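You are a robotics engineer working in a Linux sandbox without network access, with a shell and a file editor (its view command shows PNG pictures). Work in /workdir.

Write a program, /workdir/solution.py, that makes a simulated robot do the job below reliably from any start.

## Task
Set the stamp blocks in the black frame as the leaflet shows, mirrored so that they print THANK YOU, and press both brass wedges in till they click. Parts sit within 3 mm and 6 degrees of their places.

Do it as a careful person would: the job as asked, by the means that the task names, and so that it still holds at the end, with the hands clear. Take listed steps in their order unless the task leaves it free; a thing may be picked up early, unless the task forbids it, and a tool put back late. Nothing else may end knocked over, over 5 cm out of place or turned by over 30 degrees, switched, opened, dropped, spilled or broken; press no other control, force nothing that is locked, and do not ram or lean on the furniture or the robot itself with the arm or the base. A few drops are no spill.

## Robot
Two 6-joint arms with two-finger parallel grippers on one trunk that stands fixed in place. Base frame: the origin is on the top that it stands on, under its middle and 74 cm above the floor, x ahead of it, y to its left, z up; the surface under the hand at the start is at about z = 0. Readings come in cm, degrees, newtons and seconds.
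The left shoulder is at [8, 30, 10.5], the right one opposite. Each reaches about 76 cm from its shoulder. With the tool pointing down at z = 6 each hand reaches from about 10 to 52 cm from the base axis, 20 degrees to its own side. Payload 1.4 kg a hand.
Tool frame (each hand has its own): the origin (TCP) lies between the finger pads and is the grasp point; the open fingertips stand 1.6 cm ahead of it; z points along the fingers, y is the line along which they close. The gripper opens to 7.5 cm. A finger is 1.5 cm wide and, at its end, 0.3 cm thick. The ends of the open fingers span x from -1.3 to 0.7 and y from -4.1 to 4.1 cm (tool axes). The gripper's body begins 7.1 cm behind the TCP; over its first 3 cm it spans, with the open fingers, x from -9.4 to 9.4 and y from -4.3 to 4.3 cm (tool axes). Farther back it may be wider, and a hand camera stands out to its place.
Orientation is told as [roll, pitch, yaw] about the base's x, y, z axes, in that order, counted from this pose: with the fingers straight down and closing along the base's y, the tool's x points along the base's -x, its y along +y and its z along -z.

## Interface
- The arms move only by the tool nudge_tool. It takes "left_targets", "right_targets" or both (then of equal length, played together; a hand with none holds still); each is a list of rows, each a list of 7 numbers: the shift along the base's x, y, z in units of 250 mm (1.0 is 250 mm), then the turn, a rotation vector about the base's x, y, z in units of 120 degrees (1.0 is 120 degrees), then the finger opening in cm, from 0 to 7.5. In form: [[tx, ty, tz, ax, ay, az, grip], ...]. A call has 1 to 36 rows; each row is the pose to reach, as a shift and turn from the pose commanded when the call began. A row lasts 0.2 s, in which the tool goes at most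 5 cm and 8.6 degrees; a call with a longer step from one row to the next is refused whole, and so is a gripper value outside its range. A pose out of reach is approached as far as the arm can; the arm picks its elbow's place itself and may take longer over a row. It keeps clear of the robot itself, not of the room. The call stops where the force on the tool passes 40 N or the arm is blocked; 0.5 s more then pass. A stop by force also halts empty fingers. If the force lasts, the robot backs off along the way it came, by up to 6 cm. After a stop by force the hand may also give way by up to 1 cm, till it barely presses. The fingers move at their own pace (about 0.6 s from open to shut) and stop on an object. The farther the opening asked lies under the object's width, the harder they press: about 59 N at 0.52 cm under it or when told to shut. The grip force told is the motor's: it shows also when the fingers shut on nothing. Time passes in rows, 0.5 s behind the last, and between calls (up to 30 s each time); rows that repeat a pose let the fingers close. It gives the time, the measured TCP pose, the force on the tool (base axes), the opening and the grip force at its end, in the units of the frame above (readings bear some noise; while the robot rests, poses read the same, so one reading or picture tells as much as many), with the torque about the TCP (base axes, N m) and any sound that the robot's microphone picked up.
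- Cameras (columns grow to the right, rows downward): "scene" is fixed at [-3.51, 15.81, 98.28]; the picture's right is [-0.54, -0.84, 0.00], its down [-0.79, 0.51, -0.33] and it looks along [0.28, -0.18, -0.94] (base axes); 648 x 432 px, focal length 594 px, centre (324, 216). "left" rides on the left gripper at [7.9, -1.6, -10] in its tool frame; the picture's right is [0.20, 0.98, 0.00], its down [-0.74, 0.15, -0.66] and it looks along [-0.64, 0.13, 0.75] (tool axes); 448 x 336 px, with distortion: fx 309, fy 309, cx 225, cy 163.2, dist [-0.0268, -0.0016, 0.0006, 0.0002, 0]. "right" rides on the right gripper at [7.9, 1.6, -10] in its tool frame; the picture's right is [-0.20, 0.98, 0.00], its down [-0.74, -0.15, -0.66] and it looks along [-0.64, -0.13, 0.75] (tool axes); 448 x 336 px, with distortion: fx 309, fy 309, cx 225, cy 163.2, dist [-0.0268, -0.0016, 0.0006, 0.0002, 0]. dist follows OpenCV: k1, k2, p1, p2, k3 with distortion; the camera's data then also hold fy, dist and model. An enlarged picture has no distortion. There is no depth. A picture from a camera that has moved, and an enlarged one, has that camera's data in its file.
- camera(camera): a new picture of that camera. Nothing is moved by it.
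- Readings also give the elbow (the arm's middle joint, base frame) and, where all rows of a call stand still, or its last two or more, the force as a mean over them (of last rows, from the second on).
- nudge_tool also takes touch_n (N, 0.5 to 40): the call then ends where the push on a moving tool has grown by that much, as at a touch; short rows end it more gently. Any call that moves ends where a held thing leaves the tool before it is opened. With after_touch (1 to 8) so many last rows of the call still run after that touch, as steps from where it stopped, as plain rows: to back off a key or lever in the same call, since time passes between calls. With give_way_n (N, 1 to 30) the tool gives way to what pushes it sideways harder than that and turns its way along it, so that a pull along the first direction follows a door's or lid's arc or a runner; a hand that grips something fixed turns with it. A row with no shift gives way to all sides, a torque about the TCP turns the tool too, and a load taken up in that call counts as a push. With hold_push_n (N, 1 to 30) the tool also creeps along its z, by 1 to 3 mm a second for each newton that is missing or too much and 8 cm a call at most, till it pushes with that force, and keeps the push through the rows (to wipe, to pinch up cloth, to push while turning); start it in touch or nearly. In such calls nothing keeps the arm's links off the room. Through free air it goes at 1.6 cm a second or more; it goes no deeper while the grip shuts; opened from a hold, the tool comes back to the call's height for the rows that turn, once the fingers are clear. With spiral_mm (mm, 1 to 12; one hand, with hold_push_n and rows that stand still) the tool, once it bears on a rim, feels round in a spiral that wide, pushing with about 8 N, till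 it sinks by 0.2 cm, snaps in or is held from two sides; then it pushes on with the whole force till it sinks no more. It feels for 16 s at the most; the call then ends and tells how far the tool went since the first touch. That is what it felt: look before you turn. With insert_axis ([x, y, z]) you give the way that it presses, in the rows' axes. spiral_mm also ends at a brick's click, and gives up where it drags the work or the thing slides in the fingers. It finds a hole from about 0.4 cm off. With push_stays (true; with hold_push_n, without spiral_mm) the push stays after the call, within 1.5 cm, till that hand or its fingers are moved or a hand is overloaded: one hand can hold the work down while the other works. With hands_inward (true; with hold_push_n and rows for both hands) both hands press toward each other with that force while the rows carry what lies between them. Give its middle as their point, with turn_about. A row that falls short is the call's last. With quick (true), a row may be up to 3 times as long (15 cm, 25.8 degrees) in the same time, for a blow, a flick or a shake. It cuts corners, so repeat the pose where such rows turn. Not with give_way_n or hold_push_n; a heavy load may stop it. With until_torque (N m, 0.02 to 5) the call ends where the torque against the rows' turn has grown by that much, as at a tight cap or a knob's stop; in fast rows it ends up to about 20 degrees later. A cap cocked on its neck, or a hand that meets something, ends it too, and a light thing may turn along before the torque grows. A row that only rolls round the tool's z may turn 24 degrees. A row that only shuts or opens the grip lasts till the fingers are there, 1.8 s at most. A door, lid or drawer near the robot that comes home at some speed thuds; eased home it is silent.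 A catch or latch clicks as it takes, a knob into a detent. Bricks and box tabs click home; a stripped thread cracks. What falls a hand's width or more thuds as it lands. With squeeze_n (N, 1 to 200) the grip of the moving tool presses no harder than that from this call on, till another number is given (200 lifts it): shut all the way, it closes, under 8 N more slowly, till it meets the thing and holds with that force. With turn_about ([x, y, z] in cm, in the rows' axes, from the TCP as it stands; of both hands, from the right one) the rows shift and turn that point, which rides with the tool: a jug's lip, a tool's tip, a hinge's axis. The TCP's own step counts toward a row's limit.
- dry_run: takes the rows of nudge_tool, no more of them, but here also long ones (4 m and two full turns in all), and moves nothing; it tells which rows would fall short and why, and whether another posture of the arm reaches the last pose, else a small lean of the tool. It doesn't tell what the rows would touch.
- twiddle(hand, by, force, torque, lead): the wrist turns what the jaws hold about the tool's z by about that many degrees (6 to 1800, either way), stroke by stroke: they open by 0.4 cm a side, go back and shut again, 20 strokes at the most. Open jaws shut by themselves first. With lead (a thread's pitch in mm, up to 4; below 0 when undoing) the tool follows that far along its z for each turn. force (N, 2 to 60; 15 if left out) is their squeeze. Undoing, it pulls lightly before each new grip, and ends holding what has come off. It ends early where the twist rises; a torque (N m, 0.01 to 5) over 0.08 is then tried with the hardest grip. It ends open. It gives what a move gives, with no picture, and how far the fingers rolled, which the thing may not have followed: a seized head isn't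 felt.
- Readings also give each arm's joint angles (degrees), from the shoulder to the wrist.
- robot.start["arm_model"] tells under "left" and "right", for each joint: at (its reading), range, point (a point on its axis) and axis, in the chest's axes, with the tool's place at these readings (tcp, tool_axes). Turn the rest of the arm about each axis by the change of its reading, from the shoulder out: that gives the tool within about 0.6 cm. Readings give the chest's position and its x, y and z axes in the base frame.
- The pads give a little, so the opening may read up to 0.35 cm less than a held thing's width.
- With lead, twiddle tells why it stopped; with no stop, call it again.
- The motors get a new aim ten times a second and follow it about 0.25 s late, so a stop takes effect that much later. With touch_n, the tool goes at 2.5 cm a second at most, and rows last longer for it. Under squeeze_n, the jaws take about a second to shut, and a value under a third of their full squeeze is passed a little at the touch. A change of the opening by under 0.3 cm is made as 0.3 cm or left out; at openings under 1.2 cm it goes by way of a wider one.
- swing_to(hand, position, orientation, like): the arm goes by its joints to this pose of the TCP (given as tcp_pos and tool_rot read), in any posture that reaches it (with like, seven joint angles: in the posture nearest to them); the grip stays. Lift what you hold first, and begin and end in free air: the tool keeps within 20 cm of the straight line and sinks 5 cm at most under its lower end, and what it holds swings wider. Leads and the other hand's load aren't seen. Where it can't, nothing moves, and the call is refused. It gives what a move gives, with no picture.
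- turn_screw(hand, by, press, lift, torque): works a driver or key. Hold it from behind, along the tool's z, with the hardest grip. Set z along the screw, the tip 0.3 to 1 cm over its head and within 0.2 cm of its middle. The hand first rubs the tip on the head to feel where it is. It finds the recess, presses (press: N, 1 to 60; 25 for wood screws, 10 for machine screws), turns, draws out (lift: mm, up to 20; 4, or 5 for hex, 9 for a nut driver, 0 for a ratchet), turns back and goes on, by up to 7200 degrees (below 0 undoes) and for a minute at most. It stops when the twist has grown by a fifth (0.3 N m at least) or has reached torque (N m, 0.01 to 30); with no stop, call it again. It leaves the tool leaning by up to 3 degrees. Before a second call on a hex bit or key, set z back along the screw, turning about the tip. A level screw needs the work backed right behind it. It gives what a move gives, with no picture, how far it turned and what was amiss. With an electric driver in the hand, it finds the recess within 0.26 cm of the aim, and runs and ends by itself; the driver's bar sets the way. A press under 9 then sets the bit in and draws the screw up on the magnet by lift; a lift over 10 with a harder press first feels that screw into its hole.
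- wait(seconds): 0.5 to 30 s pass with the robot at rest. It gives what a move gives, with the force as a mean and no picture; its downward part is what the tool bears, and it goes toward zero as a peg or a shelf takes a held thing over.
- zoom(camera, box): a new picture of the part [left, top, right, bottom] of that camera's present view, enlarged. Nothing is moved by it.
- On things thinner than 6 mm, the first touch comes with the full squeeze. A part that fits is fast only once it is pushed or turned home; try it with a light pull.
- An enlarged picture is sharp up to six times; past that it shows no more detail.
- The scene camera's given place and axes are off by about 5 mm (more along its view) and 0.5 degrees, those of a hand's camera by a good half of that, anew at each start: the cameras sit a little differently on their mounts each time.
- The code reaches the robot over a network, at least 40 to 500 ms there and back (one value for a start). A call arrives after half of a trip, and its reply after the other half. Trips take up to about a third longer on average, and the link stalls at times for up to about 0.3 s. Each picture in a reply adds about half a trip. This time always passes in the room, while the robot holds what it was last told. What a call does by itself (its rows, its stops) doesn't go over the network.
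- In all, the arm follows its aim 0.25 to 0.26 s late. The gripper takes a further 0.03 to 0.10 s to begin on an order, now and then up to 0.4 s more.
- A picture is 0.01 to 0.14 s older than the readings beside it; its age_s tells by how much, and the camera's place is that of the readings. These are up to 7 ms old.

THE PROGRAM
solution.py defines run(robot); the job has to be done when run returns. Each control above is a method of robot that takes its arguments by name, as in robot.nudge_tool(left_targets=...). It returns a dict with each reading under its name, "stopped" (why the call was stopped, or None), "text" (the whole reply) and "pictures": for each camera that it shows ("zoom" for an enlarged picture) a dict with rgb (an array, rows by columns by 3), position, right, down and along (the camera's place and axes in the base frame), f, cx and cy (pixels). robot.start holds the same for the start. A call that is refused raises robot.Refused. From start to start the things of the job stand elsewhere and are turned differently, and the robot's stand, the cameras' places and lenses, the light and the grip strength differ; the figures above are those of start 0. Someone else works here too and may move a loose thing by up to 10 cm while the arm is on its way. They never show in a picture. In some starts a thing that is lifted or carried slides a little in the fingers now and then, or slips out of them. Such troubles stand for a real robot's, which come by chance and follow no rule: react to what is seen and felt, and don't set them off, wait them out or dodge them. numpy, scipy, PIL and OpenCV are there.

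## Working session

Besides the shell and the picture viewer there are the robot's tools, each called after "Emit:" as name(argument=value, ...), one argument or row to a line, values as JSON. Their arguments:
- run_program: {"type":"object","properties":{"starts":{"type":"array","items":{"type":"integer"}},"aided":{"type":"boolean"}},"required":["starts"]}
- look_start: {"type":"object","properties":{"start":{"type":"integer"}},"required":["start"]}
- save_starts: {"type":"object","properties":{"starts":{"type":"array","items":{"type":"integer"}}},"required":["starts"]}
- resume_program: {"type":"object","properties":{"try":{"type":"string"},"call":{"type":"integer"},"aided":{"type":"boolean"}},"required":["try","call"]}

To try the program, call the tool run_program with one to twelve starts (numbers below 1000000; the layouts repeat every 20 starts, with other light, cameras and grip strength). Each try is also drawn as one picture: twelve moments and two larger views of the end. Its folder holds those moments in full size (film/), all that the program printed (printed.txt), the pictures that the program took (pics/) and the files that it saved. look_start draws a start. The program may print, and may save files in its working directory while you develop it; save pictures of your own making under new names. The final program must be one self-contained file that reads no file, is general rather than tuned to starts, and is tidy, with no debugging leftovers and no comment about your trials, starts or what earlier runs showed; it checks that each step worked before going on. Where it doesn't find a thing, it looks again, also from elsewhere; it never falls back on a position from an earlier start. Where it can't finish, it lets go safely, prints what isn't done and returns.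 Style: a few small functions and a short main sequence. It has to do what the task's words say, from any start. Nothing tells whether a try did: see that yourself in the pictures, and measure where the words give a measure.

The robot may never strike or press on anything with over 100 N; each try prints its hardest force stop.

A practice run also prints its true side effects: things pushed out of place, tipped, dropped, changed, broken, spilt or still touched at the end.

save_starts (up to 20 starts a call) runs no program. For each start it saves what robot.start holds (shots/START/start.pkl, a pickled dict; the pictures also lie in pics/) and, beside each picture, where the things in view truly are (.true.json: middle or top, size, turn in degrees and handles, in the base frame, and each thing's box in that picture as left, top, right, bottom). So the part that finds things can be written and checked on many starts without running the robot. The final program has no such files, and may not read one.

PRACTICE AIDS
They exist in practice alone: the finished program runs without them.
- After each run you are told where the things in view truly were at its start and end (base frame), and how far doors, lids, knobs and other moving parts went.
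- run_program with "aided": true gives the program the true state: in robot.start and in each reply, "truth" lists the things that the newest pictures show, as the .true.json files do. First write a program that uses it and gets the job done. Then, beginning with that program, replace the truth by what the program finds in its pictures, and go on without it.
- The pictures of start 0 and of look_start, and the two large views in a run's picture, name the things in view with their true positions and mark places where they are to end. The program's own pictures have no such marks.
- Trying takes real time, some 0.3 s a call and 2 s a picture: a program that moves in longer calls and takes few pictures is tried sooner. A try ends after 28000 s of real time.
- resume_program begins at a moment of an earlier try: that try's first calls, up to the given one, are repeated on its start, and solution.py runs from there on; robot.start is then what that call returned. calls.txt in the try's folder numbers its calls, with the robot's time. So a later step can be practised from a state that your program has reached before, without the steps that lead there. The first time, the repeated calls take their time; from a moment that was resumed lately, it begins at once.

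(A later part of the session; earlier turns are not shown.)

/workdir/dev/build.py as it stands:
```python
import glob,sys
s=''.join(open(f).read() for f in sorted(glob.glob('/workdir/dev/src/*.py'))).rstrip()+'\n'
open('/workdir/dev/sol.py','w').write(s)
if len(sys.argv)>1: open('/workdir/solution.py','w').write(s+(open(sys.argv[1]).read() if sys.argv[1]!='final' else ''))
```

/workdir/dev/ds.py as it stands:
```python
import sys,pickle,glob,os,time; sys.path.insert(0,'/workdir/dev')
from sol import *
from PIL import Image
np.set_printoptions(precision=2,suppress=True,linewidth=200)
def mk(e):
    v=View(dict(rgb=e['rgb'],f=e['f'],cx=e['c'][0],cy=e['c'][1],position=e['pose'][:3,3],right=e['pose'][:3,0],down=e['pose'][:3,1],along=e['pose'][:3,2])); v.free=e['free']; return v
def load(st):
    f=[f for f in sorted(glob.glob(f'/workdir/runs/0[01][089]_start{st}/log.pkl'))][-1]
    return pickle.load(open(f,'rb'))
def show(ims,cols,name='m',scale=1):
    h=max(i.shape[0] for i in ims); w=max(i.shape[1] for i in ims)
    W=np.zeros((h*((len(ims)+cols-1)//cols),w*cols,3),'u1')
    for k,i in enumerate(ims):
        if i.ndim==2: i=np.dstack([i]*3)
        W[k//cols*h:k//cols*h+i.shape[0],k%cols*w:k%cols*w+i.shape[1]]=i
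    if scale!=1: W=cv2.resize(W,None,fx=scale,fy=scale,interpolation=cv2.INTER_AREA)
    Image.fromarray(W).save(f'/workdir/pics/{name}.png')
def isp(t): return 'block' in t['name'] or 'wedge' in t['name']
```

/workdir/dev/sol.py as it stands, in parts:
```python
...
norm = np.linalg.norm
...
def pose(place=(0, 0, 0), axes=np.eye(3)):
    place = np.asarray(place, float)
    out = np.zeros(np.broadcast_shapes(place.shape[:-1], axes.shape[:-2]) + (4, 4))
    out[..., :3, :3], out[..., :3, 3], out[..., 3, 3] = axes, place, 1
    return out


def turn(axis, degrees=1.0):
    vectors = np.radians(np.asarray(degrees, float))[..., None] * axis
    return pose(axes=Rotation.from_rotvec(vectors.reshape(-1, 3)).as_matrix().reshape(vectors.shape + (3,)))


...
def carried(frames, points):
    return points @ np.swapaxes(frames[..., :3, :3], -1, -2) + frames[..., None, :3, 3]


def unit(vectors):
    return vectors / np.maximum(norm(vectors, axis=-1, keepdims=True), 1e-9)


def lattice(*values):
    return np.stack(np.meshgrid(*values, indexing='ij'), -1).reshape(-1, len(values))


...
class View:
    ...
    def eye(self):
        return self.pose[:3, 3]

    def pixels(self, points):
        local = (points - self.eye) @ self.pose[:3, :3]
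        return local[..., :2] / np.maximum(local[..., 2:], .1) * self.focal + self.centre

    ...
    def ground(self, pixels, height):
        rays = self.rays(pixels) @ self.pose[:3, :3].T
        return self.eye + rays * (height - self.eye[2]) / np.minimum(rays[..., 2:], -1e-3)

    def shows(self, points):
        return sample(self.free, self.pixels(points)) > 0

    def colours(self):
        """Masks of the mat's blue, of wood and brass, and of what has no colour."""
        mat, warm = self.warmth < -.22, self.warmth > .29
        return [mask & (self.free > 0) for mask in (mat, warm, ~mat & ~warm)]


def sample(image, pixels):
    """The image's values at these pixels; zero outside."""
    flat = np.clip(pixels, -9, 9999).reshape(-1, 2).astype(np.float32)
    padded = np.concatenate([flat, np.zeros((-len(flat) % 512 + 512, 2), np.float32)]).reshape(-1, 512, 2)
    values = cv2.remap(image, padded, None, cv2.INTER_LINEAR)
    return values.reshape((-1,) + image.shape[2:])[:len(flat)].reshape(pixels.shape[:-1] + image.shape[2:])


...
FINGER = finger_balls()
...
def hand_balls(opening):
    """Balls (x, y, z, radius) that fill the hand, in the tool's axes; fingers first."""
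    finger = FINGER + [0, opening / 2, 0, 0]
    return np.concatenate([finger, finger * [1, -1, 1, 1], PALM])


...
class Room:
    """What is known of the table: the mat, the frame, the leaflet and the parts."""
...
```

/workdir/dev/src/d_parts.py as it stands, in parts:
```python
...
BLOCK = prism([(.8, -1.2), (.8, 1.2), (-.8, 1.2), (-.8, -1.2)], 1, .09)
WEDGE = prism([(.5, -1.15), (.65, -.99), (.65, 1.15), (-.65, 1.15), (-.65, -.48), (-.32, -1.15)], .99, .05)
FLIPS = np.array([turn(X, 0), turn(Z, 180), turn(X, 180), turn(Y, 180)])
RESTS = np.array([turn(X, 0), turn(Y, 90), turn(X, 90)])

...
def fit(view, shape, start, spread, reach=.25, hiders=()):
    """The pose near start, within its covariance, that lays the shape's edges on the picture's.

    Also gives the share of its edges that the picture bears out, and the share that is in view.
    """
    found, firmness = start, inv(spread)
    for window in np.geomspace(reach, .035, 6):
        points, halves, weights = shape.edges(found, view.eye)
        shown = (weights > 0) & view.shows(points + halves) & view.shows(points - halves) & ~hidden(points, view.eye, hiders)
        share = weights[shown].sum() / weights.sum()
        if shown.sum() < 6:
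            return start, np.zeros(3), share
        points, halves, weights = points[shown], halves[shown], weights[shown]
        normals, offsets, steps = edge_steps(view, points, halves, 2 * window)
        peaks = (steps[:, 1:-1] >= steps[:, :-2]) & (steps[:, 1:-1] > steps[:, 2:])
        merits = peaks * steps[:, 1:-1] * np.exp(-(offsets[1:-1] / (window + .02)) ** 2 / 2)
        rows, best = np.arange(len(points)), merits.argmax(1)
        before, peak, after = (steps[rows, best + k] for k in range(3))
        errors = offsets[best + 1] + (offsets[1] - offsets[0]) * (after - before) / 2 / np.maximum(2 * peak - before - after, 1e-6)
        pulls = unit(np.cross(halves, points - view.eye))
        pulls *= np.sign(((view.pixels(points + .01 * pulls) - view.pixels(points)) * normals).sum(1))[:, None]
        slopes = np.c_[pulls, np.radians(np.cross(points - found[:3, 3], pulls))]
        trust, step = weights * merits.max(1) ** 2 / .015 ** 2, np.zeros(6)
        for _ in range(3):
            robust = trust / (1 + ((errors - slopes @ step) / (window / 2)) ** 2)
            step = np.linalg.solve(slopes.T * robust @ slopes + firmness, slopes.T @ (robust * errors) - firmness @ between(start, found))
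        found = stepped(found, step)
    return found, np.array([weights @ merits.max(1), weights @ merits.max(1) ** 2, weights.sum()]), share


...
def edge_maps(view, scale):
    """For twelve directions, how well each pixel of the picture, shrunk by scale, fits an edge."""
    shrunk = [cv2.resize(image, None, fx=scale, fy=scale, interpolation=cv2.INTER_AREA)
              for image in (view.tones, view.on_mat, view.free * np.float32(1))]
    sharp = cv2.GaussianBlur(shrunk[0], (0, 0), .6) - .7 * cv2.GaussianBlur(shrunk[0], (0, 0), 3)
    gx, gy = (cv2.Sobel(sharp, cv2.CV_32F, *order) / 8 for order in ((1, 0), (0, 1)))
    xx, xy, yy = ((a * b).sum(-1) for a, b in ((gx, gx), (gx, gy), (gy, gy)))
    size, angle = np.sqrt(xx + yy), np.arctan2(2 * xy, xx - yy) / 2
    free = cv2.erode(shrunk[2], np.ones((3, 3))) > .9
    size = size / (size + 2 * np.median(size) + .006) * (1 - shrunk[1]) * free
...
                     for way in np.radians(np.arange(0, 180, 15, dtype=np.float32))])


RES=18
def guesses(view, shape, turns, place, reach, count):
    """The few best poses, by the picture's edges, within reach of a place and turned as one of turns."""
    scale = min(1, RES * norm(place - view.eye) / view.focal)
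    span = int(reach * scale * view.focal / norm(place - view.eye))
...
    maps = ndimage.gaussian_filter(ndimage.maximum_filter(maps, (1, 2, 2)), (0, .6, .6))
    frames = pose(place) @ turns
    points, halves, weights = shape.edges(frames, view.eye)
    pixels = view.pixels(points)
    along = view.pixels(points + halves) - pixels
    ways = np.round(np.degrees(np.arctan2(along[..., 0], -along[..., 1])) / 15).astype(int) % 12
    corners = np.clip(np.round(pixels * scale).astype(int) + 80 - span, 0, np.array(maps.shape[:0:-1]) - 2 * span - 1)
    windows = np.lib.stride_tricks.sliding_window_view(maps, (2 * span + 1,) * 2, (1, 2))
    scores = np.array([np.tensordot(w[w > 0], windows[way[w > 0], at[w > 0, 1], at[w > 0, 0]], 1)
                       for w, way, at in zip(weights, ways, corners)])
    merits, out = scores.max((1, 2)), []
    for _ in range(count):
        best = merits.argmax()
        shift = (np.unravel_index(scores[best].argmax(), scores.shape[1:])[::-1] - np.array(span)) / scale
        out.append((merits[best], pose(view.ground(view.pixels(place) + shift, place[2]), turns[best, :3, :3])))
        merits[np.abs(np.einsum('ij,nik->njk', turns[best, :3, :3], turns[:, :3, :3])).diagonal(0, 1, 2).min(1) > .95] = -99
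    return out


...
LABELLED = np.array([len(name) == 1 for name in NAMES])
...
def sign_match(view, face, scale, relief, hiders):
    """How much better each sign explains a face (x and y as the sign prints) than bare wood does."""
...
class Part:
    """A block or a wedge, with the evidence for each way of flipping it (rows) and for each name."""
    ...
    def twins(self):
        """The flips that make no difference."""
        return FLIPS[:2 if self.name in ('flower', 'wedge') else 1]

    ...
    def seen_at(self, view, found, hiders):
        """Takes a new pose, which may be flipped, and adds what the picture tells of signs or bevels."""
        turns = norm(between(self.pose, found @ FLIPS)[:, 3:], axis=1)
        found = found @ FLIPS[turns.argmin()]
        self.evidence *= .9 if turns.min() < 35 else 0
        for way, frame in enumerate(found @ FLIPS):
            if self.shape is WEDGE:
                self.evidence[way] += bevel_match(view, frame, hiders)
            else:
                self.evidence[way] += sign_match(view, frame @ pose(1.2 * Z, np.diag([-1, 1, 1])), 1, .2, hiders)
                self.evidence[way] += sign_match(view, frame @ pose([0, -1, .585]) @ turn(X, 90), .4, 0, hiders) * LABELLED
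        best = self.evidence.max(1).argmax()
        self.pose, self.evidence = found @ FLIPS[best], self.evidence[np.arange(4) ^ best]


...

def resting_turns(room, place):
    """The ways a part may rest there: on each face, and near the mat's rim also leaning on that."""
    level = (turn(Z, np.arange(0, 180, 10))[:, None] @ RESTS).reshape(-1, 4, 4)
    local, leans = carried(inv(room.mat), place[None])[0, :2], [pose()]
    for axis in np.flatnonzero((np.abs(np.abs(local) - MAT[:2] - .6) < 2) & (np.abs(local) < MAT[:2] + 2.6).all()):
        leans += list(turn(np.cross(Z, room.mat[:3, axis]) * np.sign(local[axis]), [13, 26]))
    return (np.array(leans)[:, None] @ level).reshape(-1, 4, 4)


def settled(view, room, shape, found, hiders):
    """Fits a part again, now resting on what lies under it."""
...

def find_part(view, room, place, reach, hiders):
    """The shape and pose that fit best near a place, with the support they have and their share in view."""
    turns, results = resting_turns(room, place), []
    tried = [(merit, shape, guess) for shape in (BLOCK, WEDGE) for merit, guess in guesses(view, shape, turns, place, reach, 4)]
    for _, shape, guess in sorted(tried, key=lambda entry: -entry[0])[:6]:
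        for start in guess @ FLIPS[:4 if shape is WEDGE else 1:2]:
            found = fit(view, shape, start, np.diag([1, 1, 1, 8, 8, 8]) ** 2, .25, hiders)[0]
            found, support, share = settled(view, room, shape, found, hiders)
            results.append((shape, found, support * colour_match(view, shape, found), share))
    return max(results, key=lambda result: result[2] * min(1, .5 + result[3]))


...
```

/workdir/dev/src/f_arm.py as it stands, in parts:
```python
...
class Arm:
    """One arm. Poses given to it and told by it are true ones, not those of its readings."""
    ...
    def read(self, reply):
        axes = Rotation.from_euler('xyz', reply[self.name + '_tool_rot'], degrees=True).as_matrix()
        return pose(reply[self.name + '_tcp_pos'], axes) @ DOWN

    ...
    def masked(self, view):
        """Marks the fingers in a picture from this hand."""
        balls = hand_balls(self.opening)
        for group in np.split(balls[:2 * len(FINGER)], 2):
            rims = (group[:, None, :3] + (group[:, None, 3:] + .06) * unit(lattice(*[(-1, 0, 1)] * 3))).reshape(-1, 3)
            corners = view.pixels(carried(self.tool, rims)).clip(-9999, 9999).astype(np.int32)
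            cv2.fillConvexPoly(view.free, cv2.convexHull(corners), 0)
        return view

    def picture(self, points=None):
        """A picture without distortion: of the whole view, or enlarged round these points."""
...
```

View /workdir/pics/m.png

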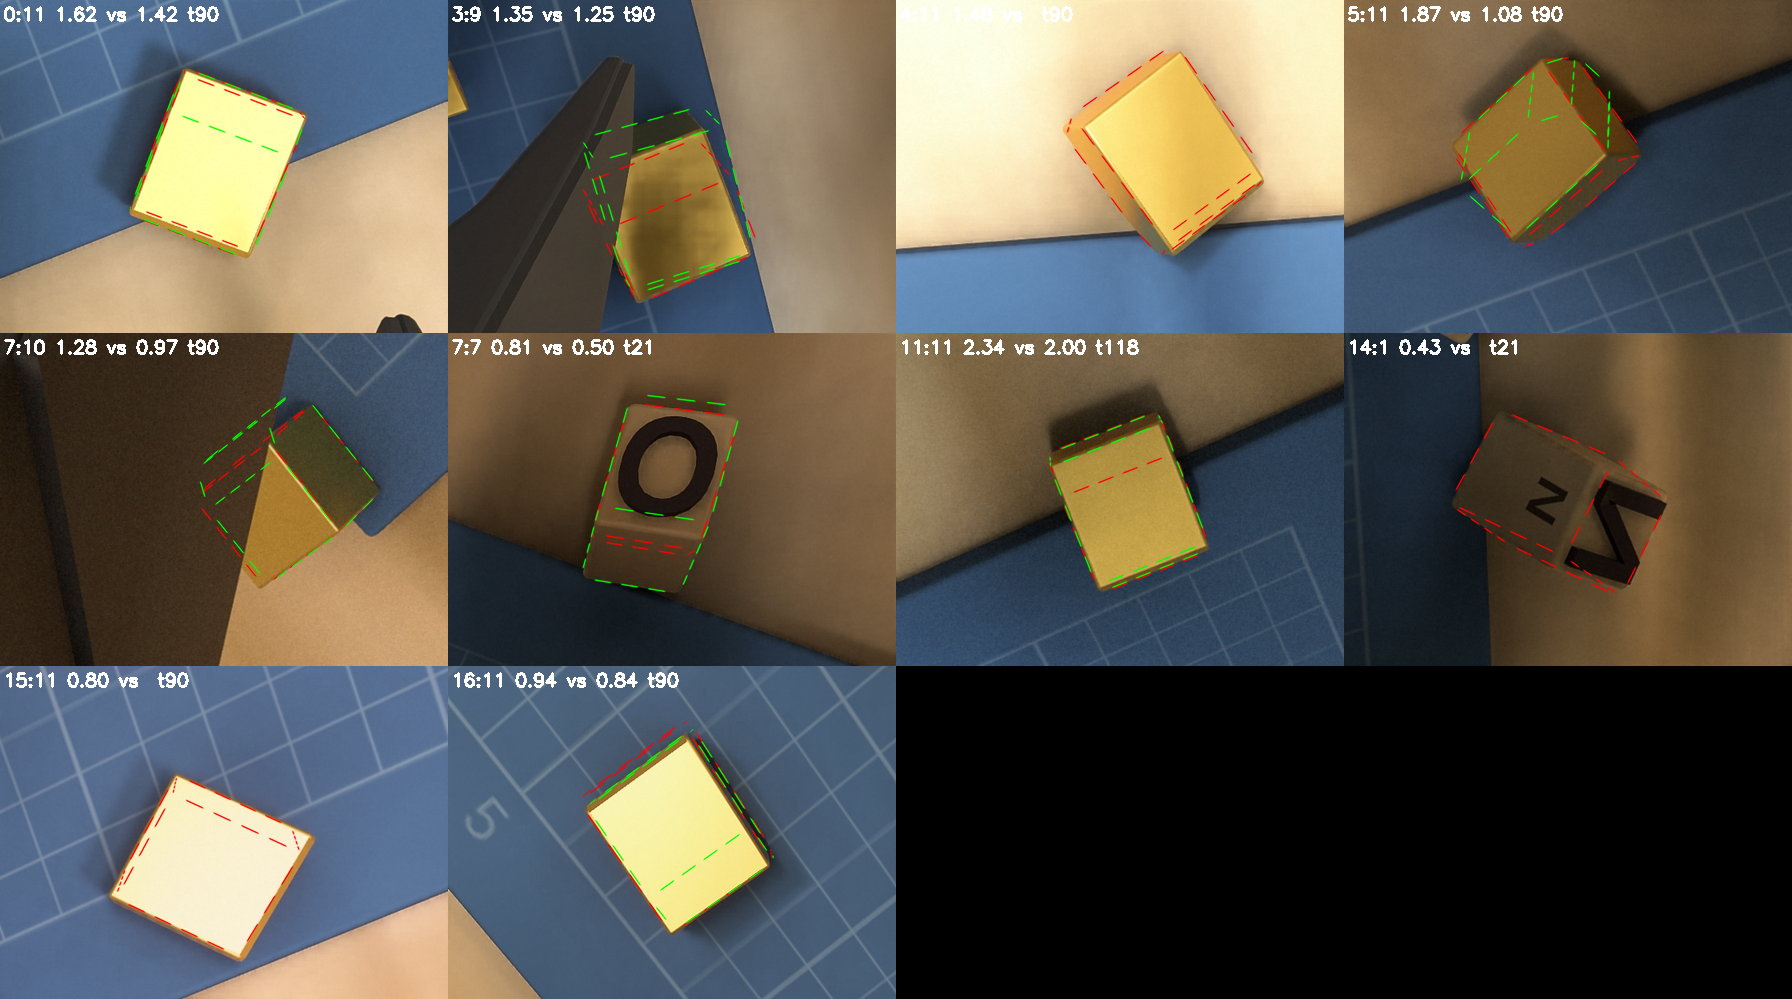

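```bash
cd /workdir; python3 - <<'E'
p='/workdir/dev/src/d_parts.py'; s=open(p).read()
s=s.replace("    return found, np.array([weights @ merits.max(1), weights @ merits.max(1) ** 2, weights.sum()]), share\n","    return found, weights @ (merits.max(1) - .5), share\n").replace("return start, np.zeros(3), share","return start, -1, share")
s=s.replace("    Also gives the share of its edges that the picture bears out, and the share that is in view.","    Also gives how far the picture bears it out (above zero if at all), and its share that is in view.")
s=s.replace("RES=18\n","").replace("RES * norm","18 * norm")
s=s.replace('''def guesses(view, shape, turns, place, reach, count):''','''def guesses(view, maps, scale, shape, turns, place, reach):''')
s=s.replace('''    """The few best poses, by the picture's edges, within reach of a place and turned as one of turns."""
    scale = min(1, 18 * norm(place - view.eye) / view.focal)
''','''    """The three best poses, by the picture's edges, within reach of a place and turned as one of turns."""
''')
s=s.replace('''    maps = np.pad(edge_maps(view, scale), ((0, 0), (80, 80), (80, 80)), constant_values=0)
    maps = ndimage.gaussian_filter(ndimage.maximum_filter(maps, (1, 2, 2)), (0, .6, .6))
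''','').replace("    for _ in range(count):\n        best = merits","    for _ in range(3):\n        best = merits")
s=s.replace('''    return np.array([np.where(free, size * (np.abs(np.cos(angle - way)) ** 12 - .1) - .15, 0)
                     for way in np.radians(np.arange(0, 180, 15, dtype=np.float32))])
''','''    maps = np.array([(size * (np.cos(angle - way) ** 12 - .1) - .15) * free
                     for way in np.radians(np.arange(0, 180, 15, dtype=np.float32))])
    maps = ndimage.gaussian_filter(ndimage.maximum_filter(maps, (1, 2, 2)), (0, .6, .6))
    return np.pad(maps, ((0, 0), (RIM, RIM), (RIM, RIM)))
''').replace("+ 80 - span","+ RIM - span").replace("RESTS = np","RIM = 80\nRESTS = np")
s=s.replace("FLIPS[:2 if self.name in ('flower', 'wedge') else 1]","FLIPS[:2 if self.name == 'flower' else 1]")
a=s.index("        for way, frame in enumerate(found @ FLIPS):"); b=s.index("def resting_turns")
s=s[:a]+'''        self.evidence += [self.match(view, frame, hiders) for frame in found @ FLIPS]
        best = self.evidence.max(1).argmax()
        self.pose, self.evidence = found @ FLIPS[best], self.evidence[np.arange(4) ^ best]

    def match(self, view, frame, hiders):
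        if self.shape is WEDGE:
            return [fit(view, WEDGE, frame, np.diag([.1, .1, .1, 1, 1, 1]) ** 2, .1, hiders)[1]]
        return (sign_match(view, frame @ pose(1.2 * Z, np.diag([-1, 1, 1])), 1, .2, hiders)
                + sign_match(view, frame @ pose([0, -1, .585]) @ turn(X, 90), .4, 0, hiders) * LABELLED)


'''+s[b:]
a=s.index("def find_part")
s=s[:a]+'''def materials(view, frame, shape):
    """The shares of brass, of glare and of anything warm inside a shape's outline."""
    points = carried(frame, lattice(*[np.linspace(-.75, .75, 5)] * 3) * shape.half)
    red, green, blue = sample(view.shade, view.pixels(points[view.shows(points)])).T
    return np.sum([green - blue > .58, green > 5.55, (red - blue > .29) | (green > 5.55)], 1) / max(len(red), 1)


def merit(view, shape, found, support, hiders):
    """How likely a fitted part is, by its edges, its colour, its sign and its leaning."""
    brass, glare, warm = materials(view, found, shape)
    signs = [Part(BLOCK, found).match(view, frame, hiders).max() for frame in found @ FLIPS] if shape is BLOCK else []
    leaning = np.abs(found[2, :3]).max() < np.cos(np.radians(6))
    return (support + .45 * max(signs + [0]) + (shape is WEDGE) * (1.2 * brass + .4 * glare - .25)
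            - .4 * leaning - 4 * max(0, .4 - warm))


def find_part(view, room, place, hiders, known=None):
    """The likeliest part near a place, as (merit, share in view, shape, pose); a known one is favoured."""
    scale = min(1, 18 * norm(place - view.eye) / view.focal)
    maps, turns, results = edge_maps(view, scale), resting_turns(room, place), []
    starts = [] if known is None else [(known.shape, known.pose, .4)]
    for shape in (BLOCK, WEDGE):
        for _, guess in guesses(view, maps, scale, shape, turns, place, 1.3):
            if shape is BLOCK or materials(view, guess, shape)[:2].sum() > .1:
                starts += [(shape, start, 0) for start in guess @ FLIPS[:4 if shape is WEDGE else 1]]
    for shape, start, favour in starts:
        found = fit(view, shape, start, np.diag([1, 1, 1, 8, 8, 8]) ** 2, .25, hiders)[0]
        found, support, share = settled(view, room, shape, found, hiders)
        results.append((merit(view, shape, found, support, hiders), share, shape, found, favour))
    return max(results, key=lambda result: result[0] + result[4])[:4]


def spots(view, room):
    """Places in a wide picture where a part seems to lie that isn't known yet."""
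    maps = edge_maps(view, 1)
    near_warm = cv2.dilate(view.colours()[1].astype(np.uint8), np.ones((5, 5)))
    lines = ndimage.gaussian_filter((maps[:, RIM:-RIM, RIM:-RIM] - .1).clip(0) * near_warm, (0, 10, 10), truncate=2.5)
    corners = lines.sum(0) - np.abs(np.tensordot(np.exp(2j * np.pi * np.arange(12) / 12), lines, 1))
    peaks = np.argwhere((corners == ndimage.maximum_filter(corners, 21)) & (corners > .004))[:, ::-1]
    out = []
    for place in view.ground(peaks, 1.4):
        if norm(place - view.eye) < 40 and all(norm((part.pose[:3, 3] - place)[:2]) > 1.5 for part in room.parts):
            turns = resting_turns(room, place)
            score, guess = max(guesses(view, maps, 1, BLOCK, turns, place, 1.3)[:1]
                               + guesses(view, maps, 1, WEDGE, turns, place, 1.3)[:1], key=lambda entry: entry[0])
            out.append((score, guess[:3, 3], materials(view, guess, BLOCK)[2], corners[tuple(view.pixels(place)[::-1].round().astype(int))]))
    return out


'''
open(p,'w').write(s)
p='/workdir/dev/src/f_arm.py'; s=open(p).read()
a=s.index("        balls = hand_balls(self.opening)\n        for group"); b=s.index("        return view\n\n    def picture")
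s=s[:a]+'''        finger = np.r_[FINGER, [(-.6, 2.2, -5.6, 1.4)]] + [0, self.opening / 2, 0, 0]
        for balls in (finger, finger * [1, -1, 1, 1], np.array([(-.8, y, z, 1.5) for y in (-6, 6) for z in (-7.5, -9)])):
            rims = (balls[:, None, :3] + (balls[:, None, 3:] + .06) * unit(lattice(*[(-1, 0, 1)] * 3))).reshape(-1, 3)
            corners = view.pixels(carried(self.tool, rims)).clip(-9999, 9999).astype(np.int32)
            cv2.fillConvexPoly(view.free, cv2.convexHull(corners), 0)
'''+s[b:]
open(p,'w').write(s)
E
python3 dev/build.py; cd dev
cat >> ds.py <<'E'
def remask(v,tool,opening=7.5):
    class A: pass
    a=A(); a.opening=opening; a.tool=tool; v.free=np.ones_like(v.free); return Arm.masked(a,v)
E
cat > t_sp.py <<'E'
from ds import *
from multiprocessing import Pool
cv2.setNumThreads(1)
def one(st):
    D=load(st); room=Room(D['mat']); out=[]; miss=[]
    P=carried(D['W'],np.array([t['centre'] for t in D['truth'] if isp(t)])); T=[t for t in D['truth'] if isp(t)]
    for k,e in enumerate(D['log']):
        v=remask(mk(e),e['tool']); t0=time.time(); S=spots(v,room); dt=time.time()-t0
        for s in S:
            q=np.array([v.ground(v.pixels(s[1]),p[2]) for p in P]); d=norm(q-P,axis=1); out.append((st,k,d.argmin(),d.min(),*s,dt))
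        for j,p in enumerate(P):
            if v.shows(p+lattice(*[(-1.2,0,1.2)]*3)).all() and norm(p-v.eye)<36 and (v.eye[2]-p[2])/norm(p-v.eye)>.45:
                m=[o for o in out if o[1]==k and o[2]==j and o[3]<1.3]; miss.append((st,k,j,*(max([(o[4],o[6],o[7]) for o in m]) if m else (-9,0,0)),T[j]['centre'][2]))
    return out,miss
if __name__=='__main__':
    R=Pool(2).map(one,range(20)); O=sum([r[0] for r in R],[]); M=np.array(sum([r[1] for r in R],[])); pickle.dump((O,M),open('sp.pkl','wb'))
    F=np.array([(o[4],o[6],o[7]) for o in O if o[3]>2.5]); print('dt',np.mean([o[-1] for o in O]),'false',len(F),'true',len(M))
    print(np.percentile(M[:,3:6],[0,1,2,5,10,50],0).T.round(3).tolist()); print(np.percentile(F,[10,50,80,90,95,99],0).T.round(3).tolist()); print(M[np.argsort(M[:,3])[:14]].round(3).tolist())
    for a in (.1,.3,.45,.6): print(a,((F[:,0]>a)&(F[:,1]>.45)).sum()/20,((M[:,3]>a)&(M[:,4]>.45)).mean())
E
OMP_NUM_THREADS=1 OPENBLAS_NUM_THREADS=1 python3 t_sp.py 2>&1 | tail
```

```text
dt 0.3397520870354296 false 4778 true 513
[[-9.0, 1.448, 1.547, 1.694, 1.845, 2.286], [0.0, 0.347, 0.524, 0.762, 0.856, 1.0], [0.0, 0.277, 0.288, 0.33, 0.386, 0.604]]
[[0.204, 0.696, 1.082, 1.326, 1.572, 2.098], [0.024, 0.896, 1.0, 1.0, 1.0, 1.0], [0.009, 0.06, 0.29, 0.47, 0.664, 0.94]]
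[[16.0, 2.0, 10.0, -9.0, 0.0, 0.0, 1.1], [15.0, 3.0, 11.0, 0.953, 0.008, 0.025, 1.3], [15.0, 9.0, 8.0, 1.186, 1.0, 0.286, 0.8], [11.0, 5.0, 4.0, 1.225, 1.0, 0.253, 0.8], [7.0, 15.0, 0.0, 1.265, 1.0, 0.577, 1.3], [18.0, 20.0, 6.0, 1.443, 1.0, 0.376, 1.3], [2.0, 6.0, 2.0, 1.491, 1.0, 0.56, 1.3], [2.0, 3.0, 1.0, 1.517, 1.0, 0.505, 1.3], [15.0, 14.0, 8.0, 1.523, 1.0, 0.486, 0.8], [5.0, 8.0, 5.0, 1.535, 0.944, 0.961, 1.9], [6.0, 16.0, 0.0, 1.544, 1.0, 0.672, 1.3], [6.0, 15.0, 5.0, 1.557, 1.0, 0.454, 1.0], [19.0, 18.0, 9.0, 1.581, 1.0, 0.289, 1.1], [0.0, 14.0, 2.0, 1.609, 1.0, 0.483, 1.3]]
0.1 146.55 0.9844054580896686
0.3 121.65 0.9844054580896686
0.45 103.1 0.9844054580896686
0.6 77.2 0.9844054580896686
```

```bash
cd /workdir && ls dev dev/src && wc -l dev/src/*.py
```

```text
dev:
__pycache__
a1.py
a2.py
a3.py
a4.py
a5.py
a6.py
a7.py
build.py
cal.pkl
ds.py
gly.pkl
grid0.py
kin0.py
mont.py
or.pkl
rec.pkl
sol.py
sp.pkl
src
t_dim.py
t_fit.py
t_gly.py
t_lock.py
t_or.py
t_or2.py
t_or3.py
t_rec.py
t_rec2.py
t_sp.py
t_wd.py
t_wd2.py
up.pkl
x_survey.py

dev/src:
a_head.py
b_kin.py
c_view.py
d_parts.py
e_room.py
f_arm.py
   59 dev/src/a_head.py
  118 dev/src/b_kin.py
  170 dev/src/c_view.py
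  295 dev/src/d_parts.py
   70 dev/src/e_room.py
  164 dev/src/f_arm.py
  876 total
```

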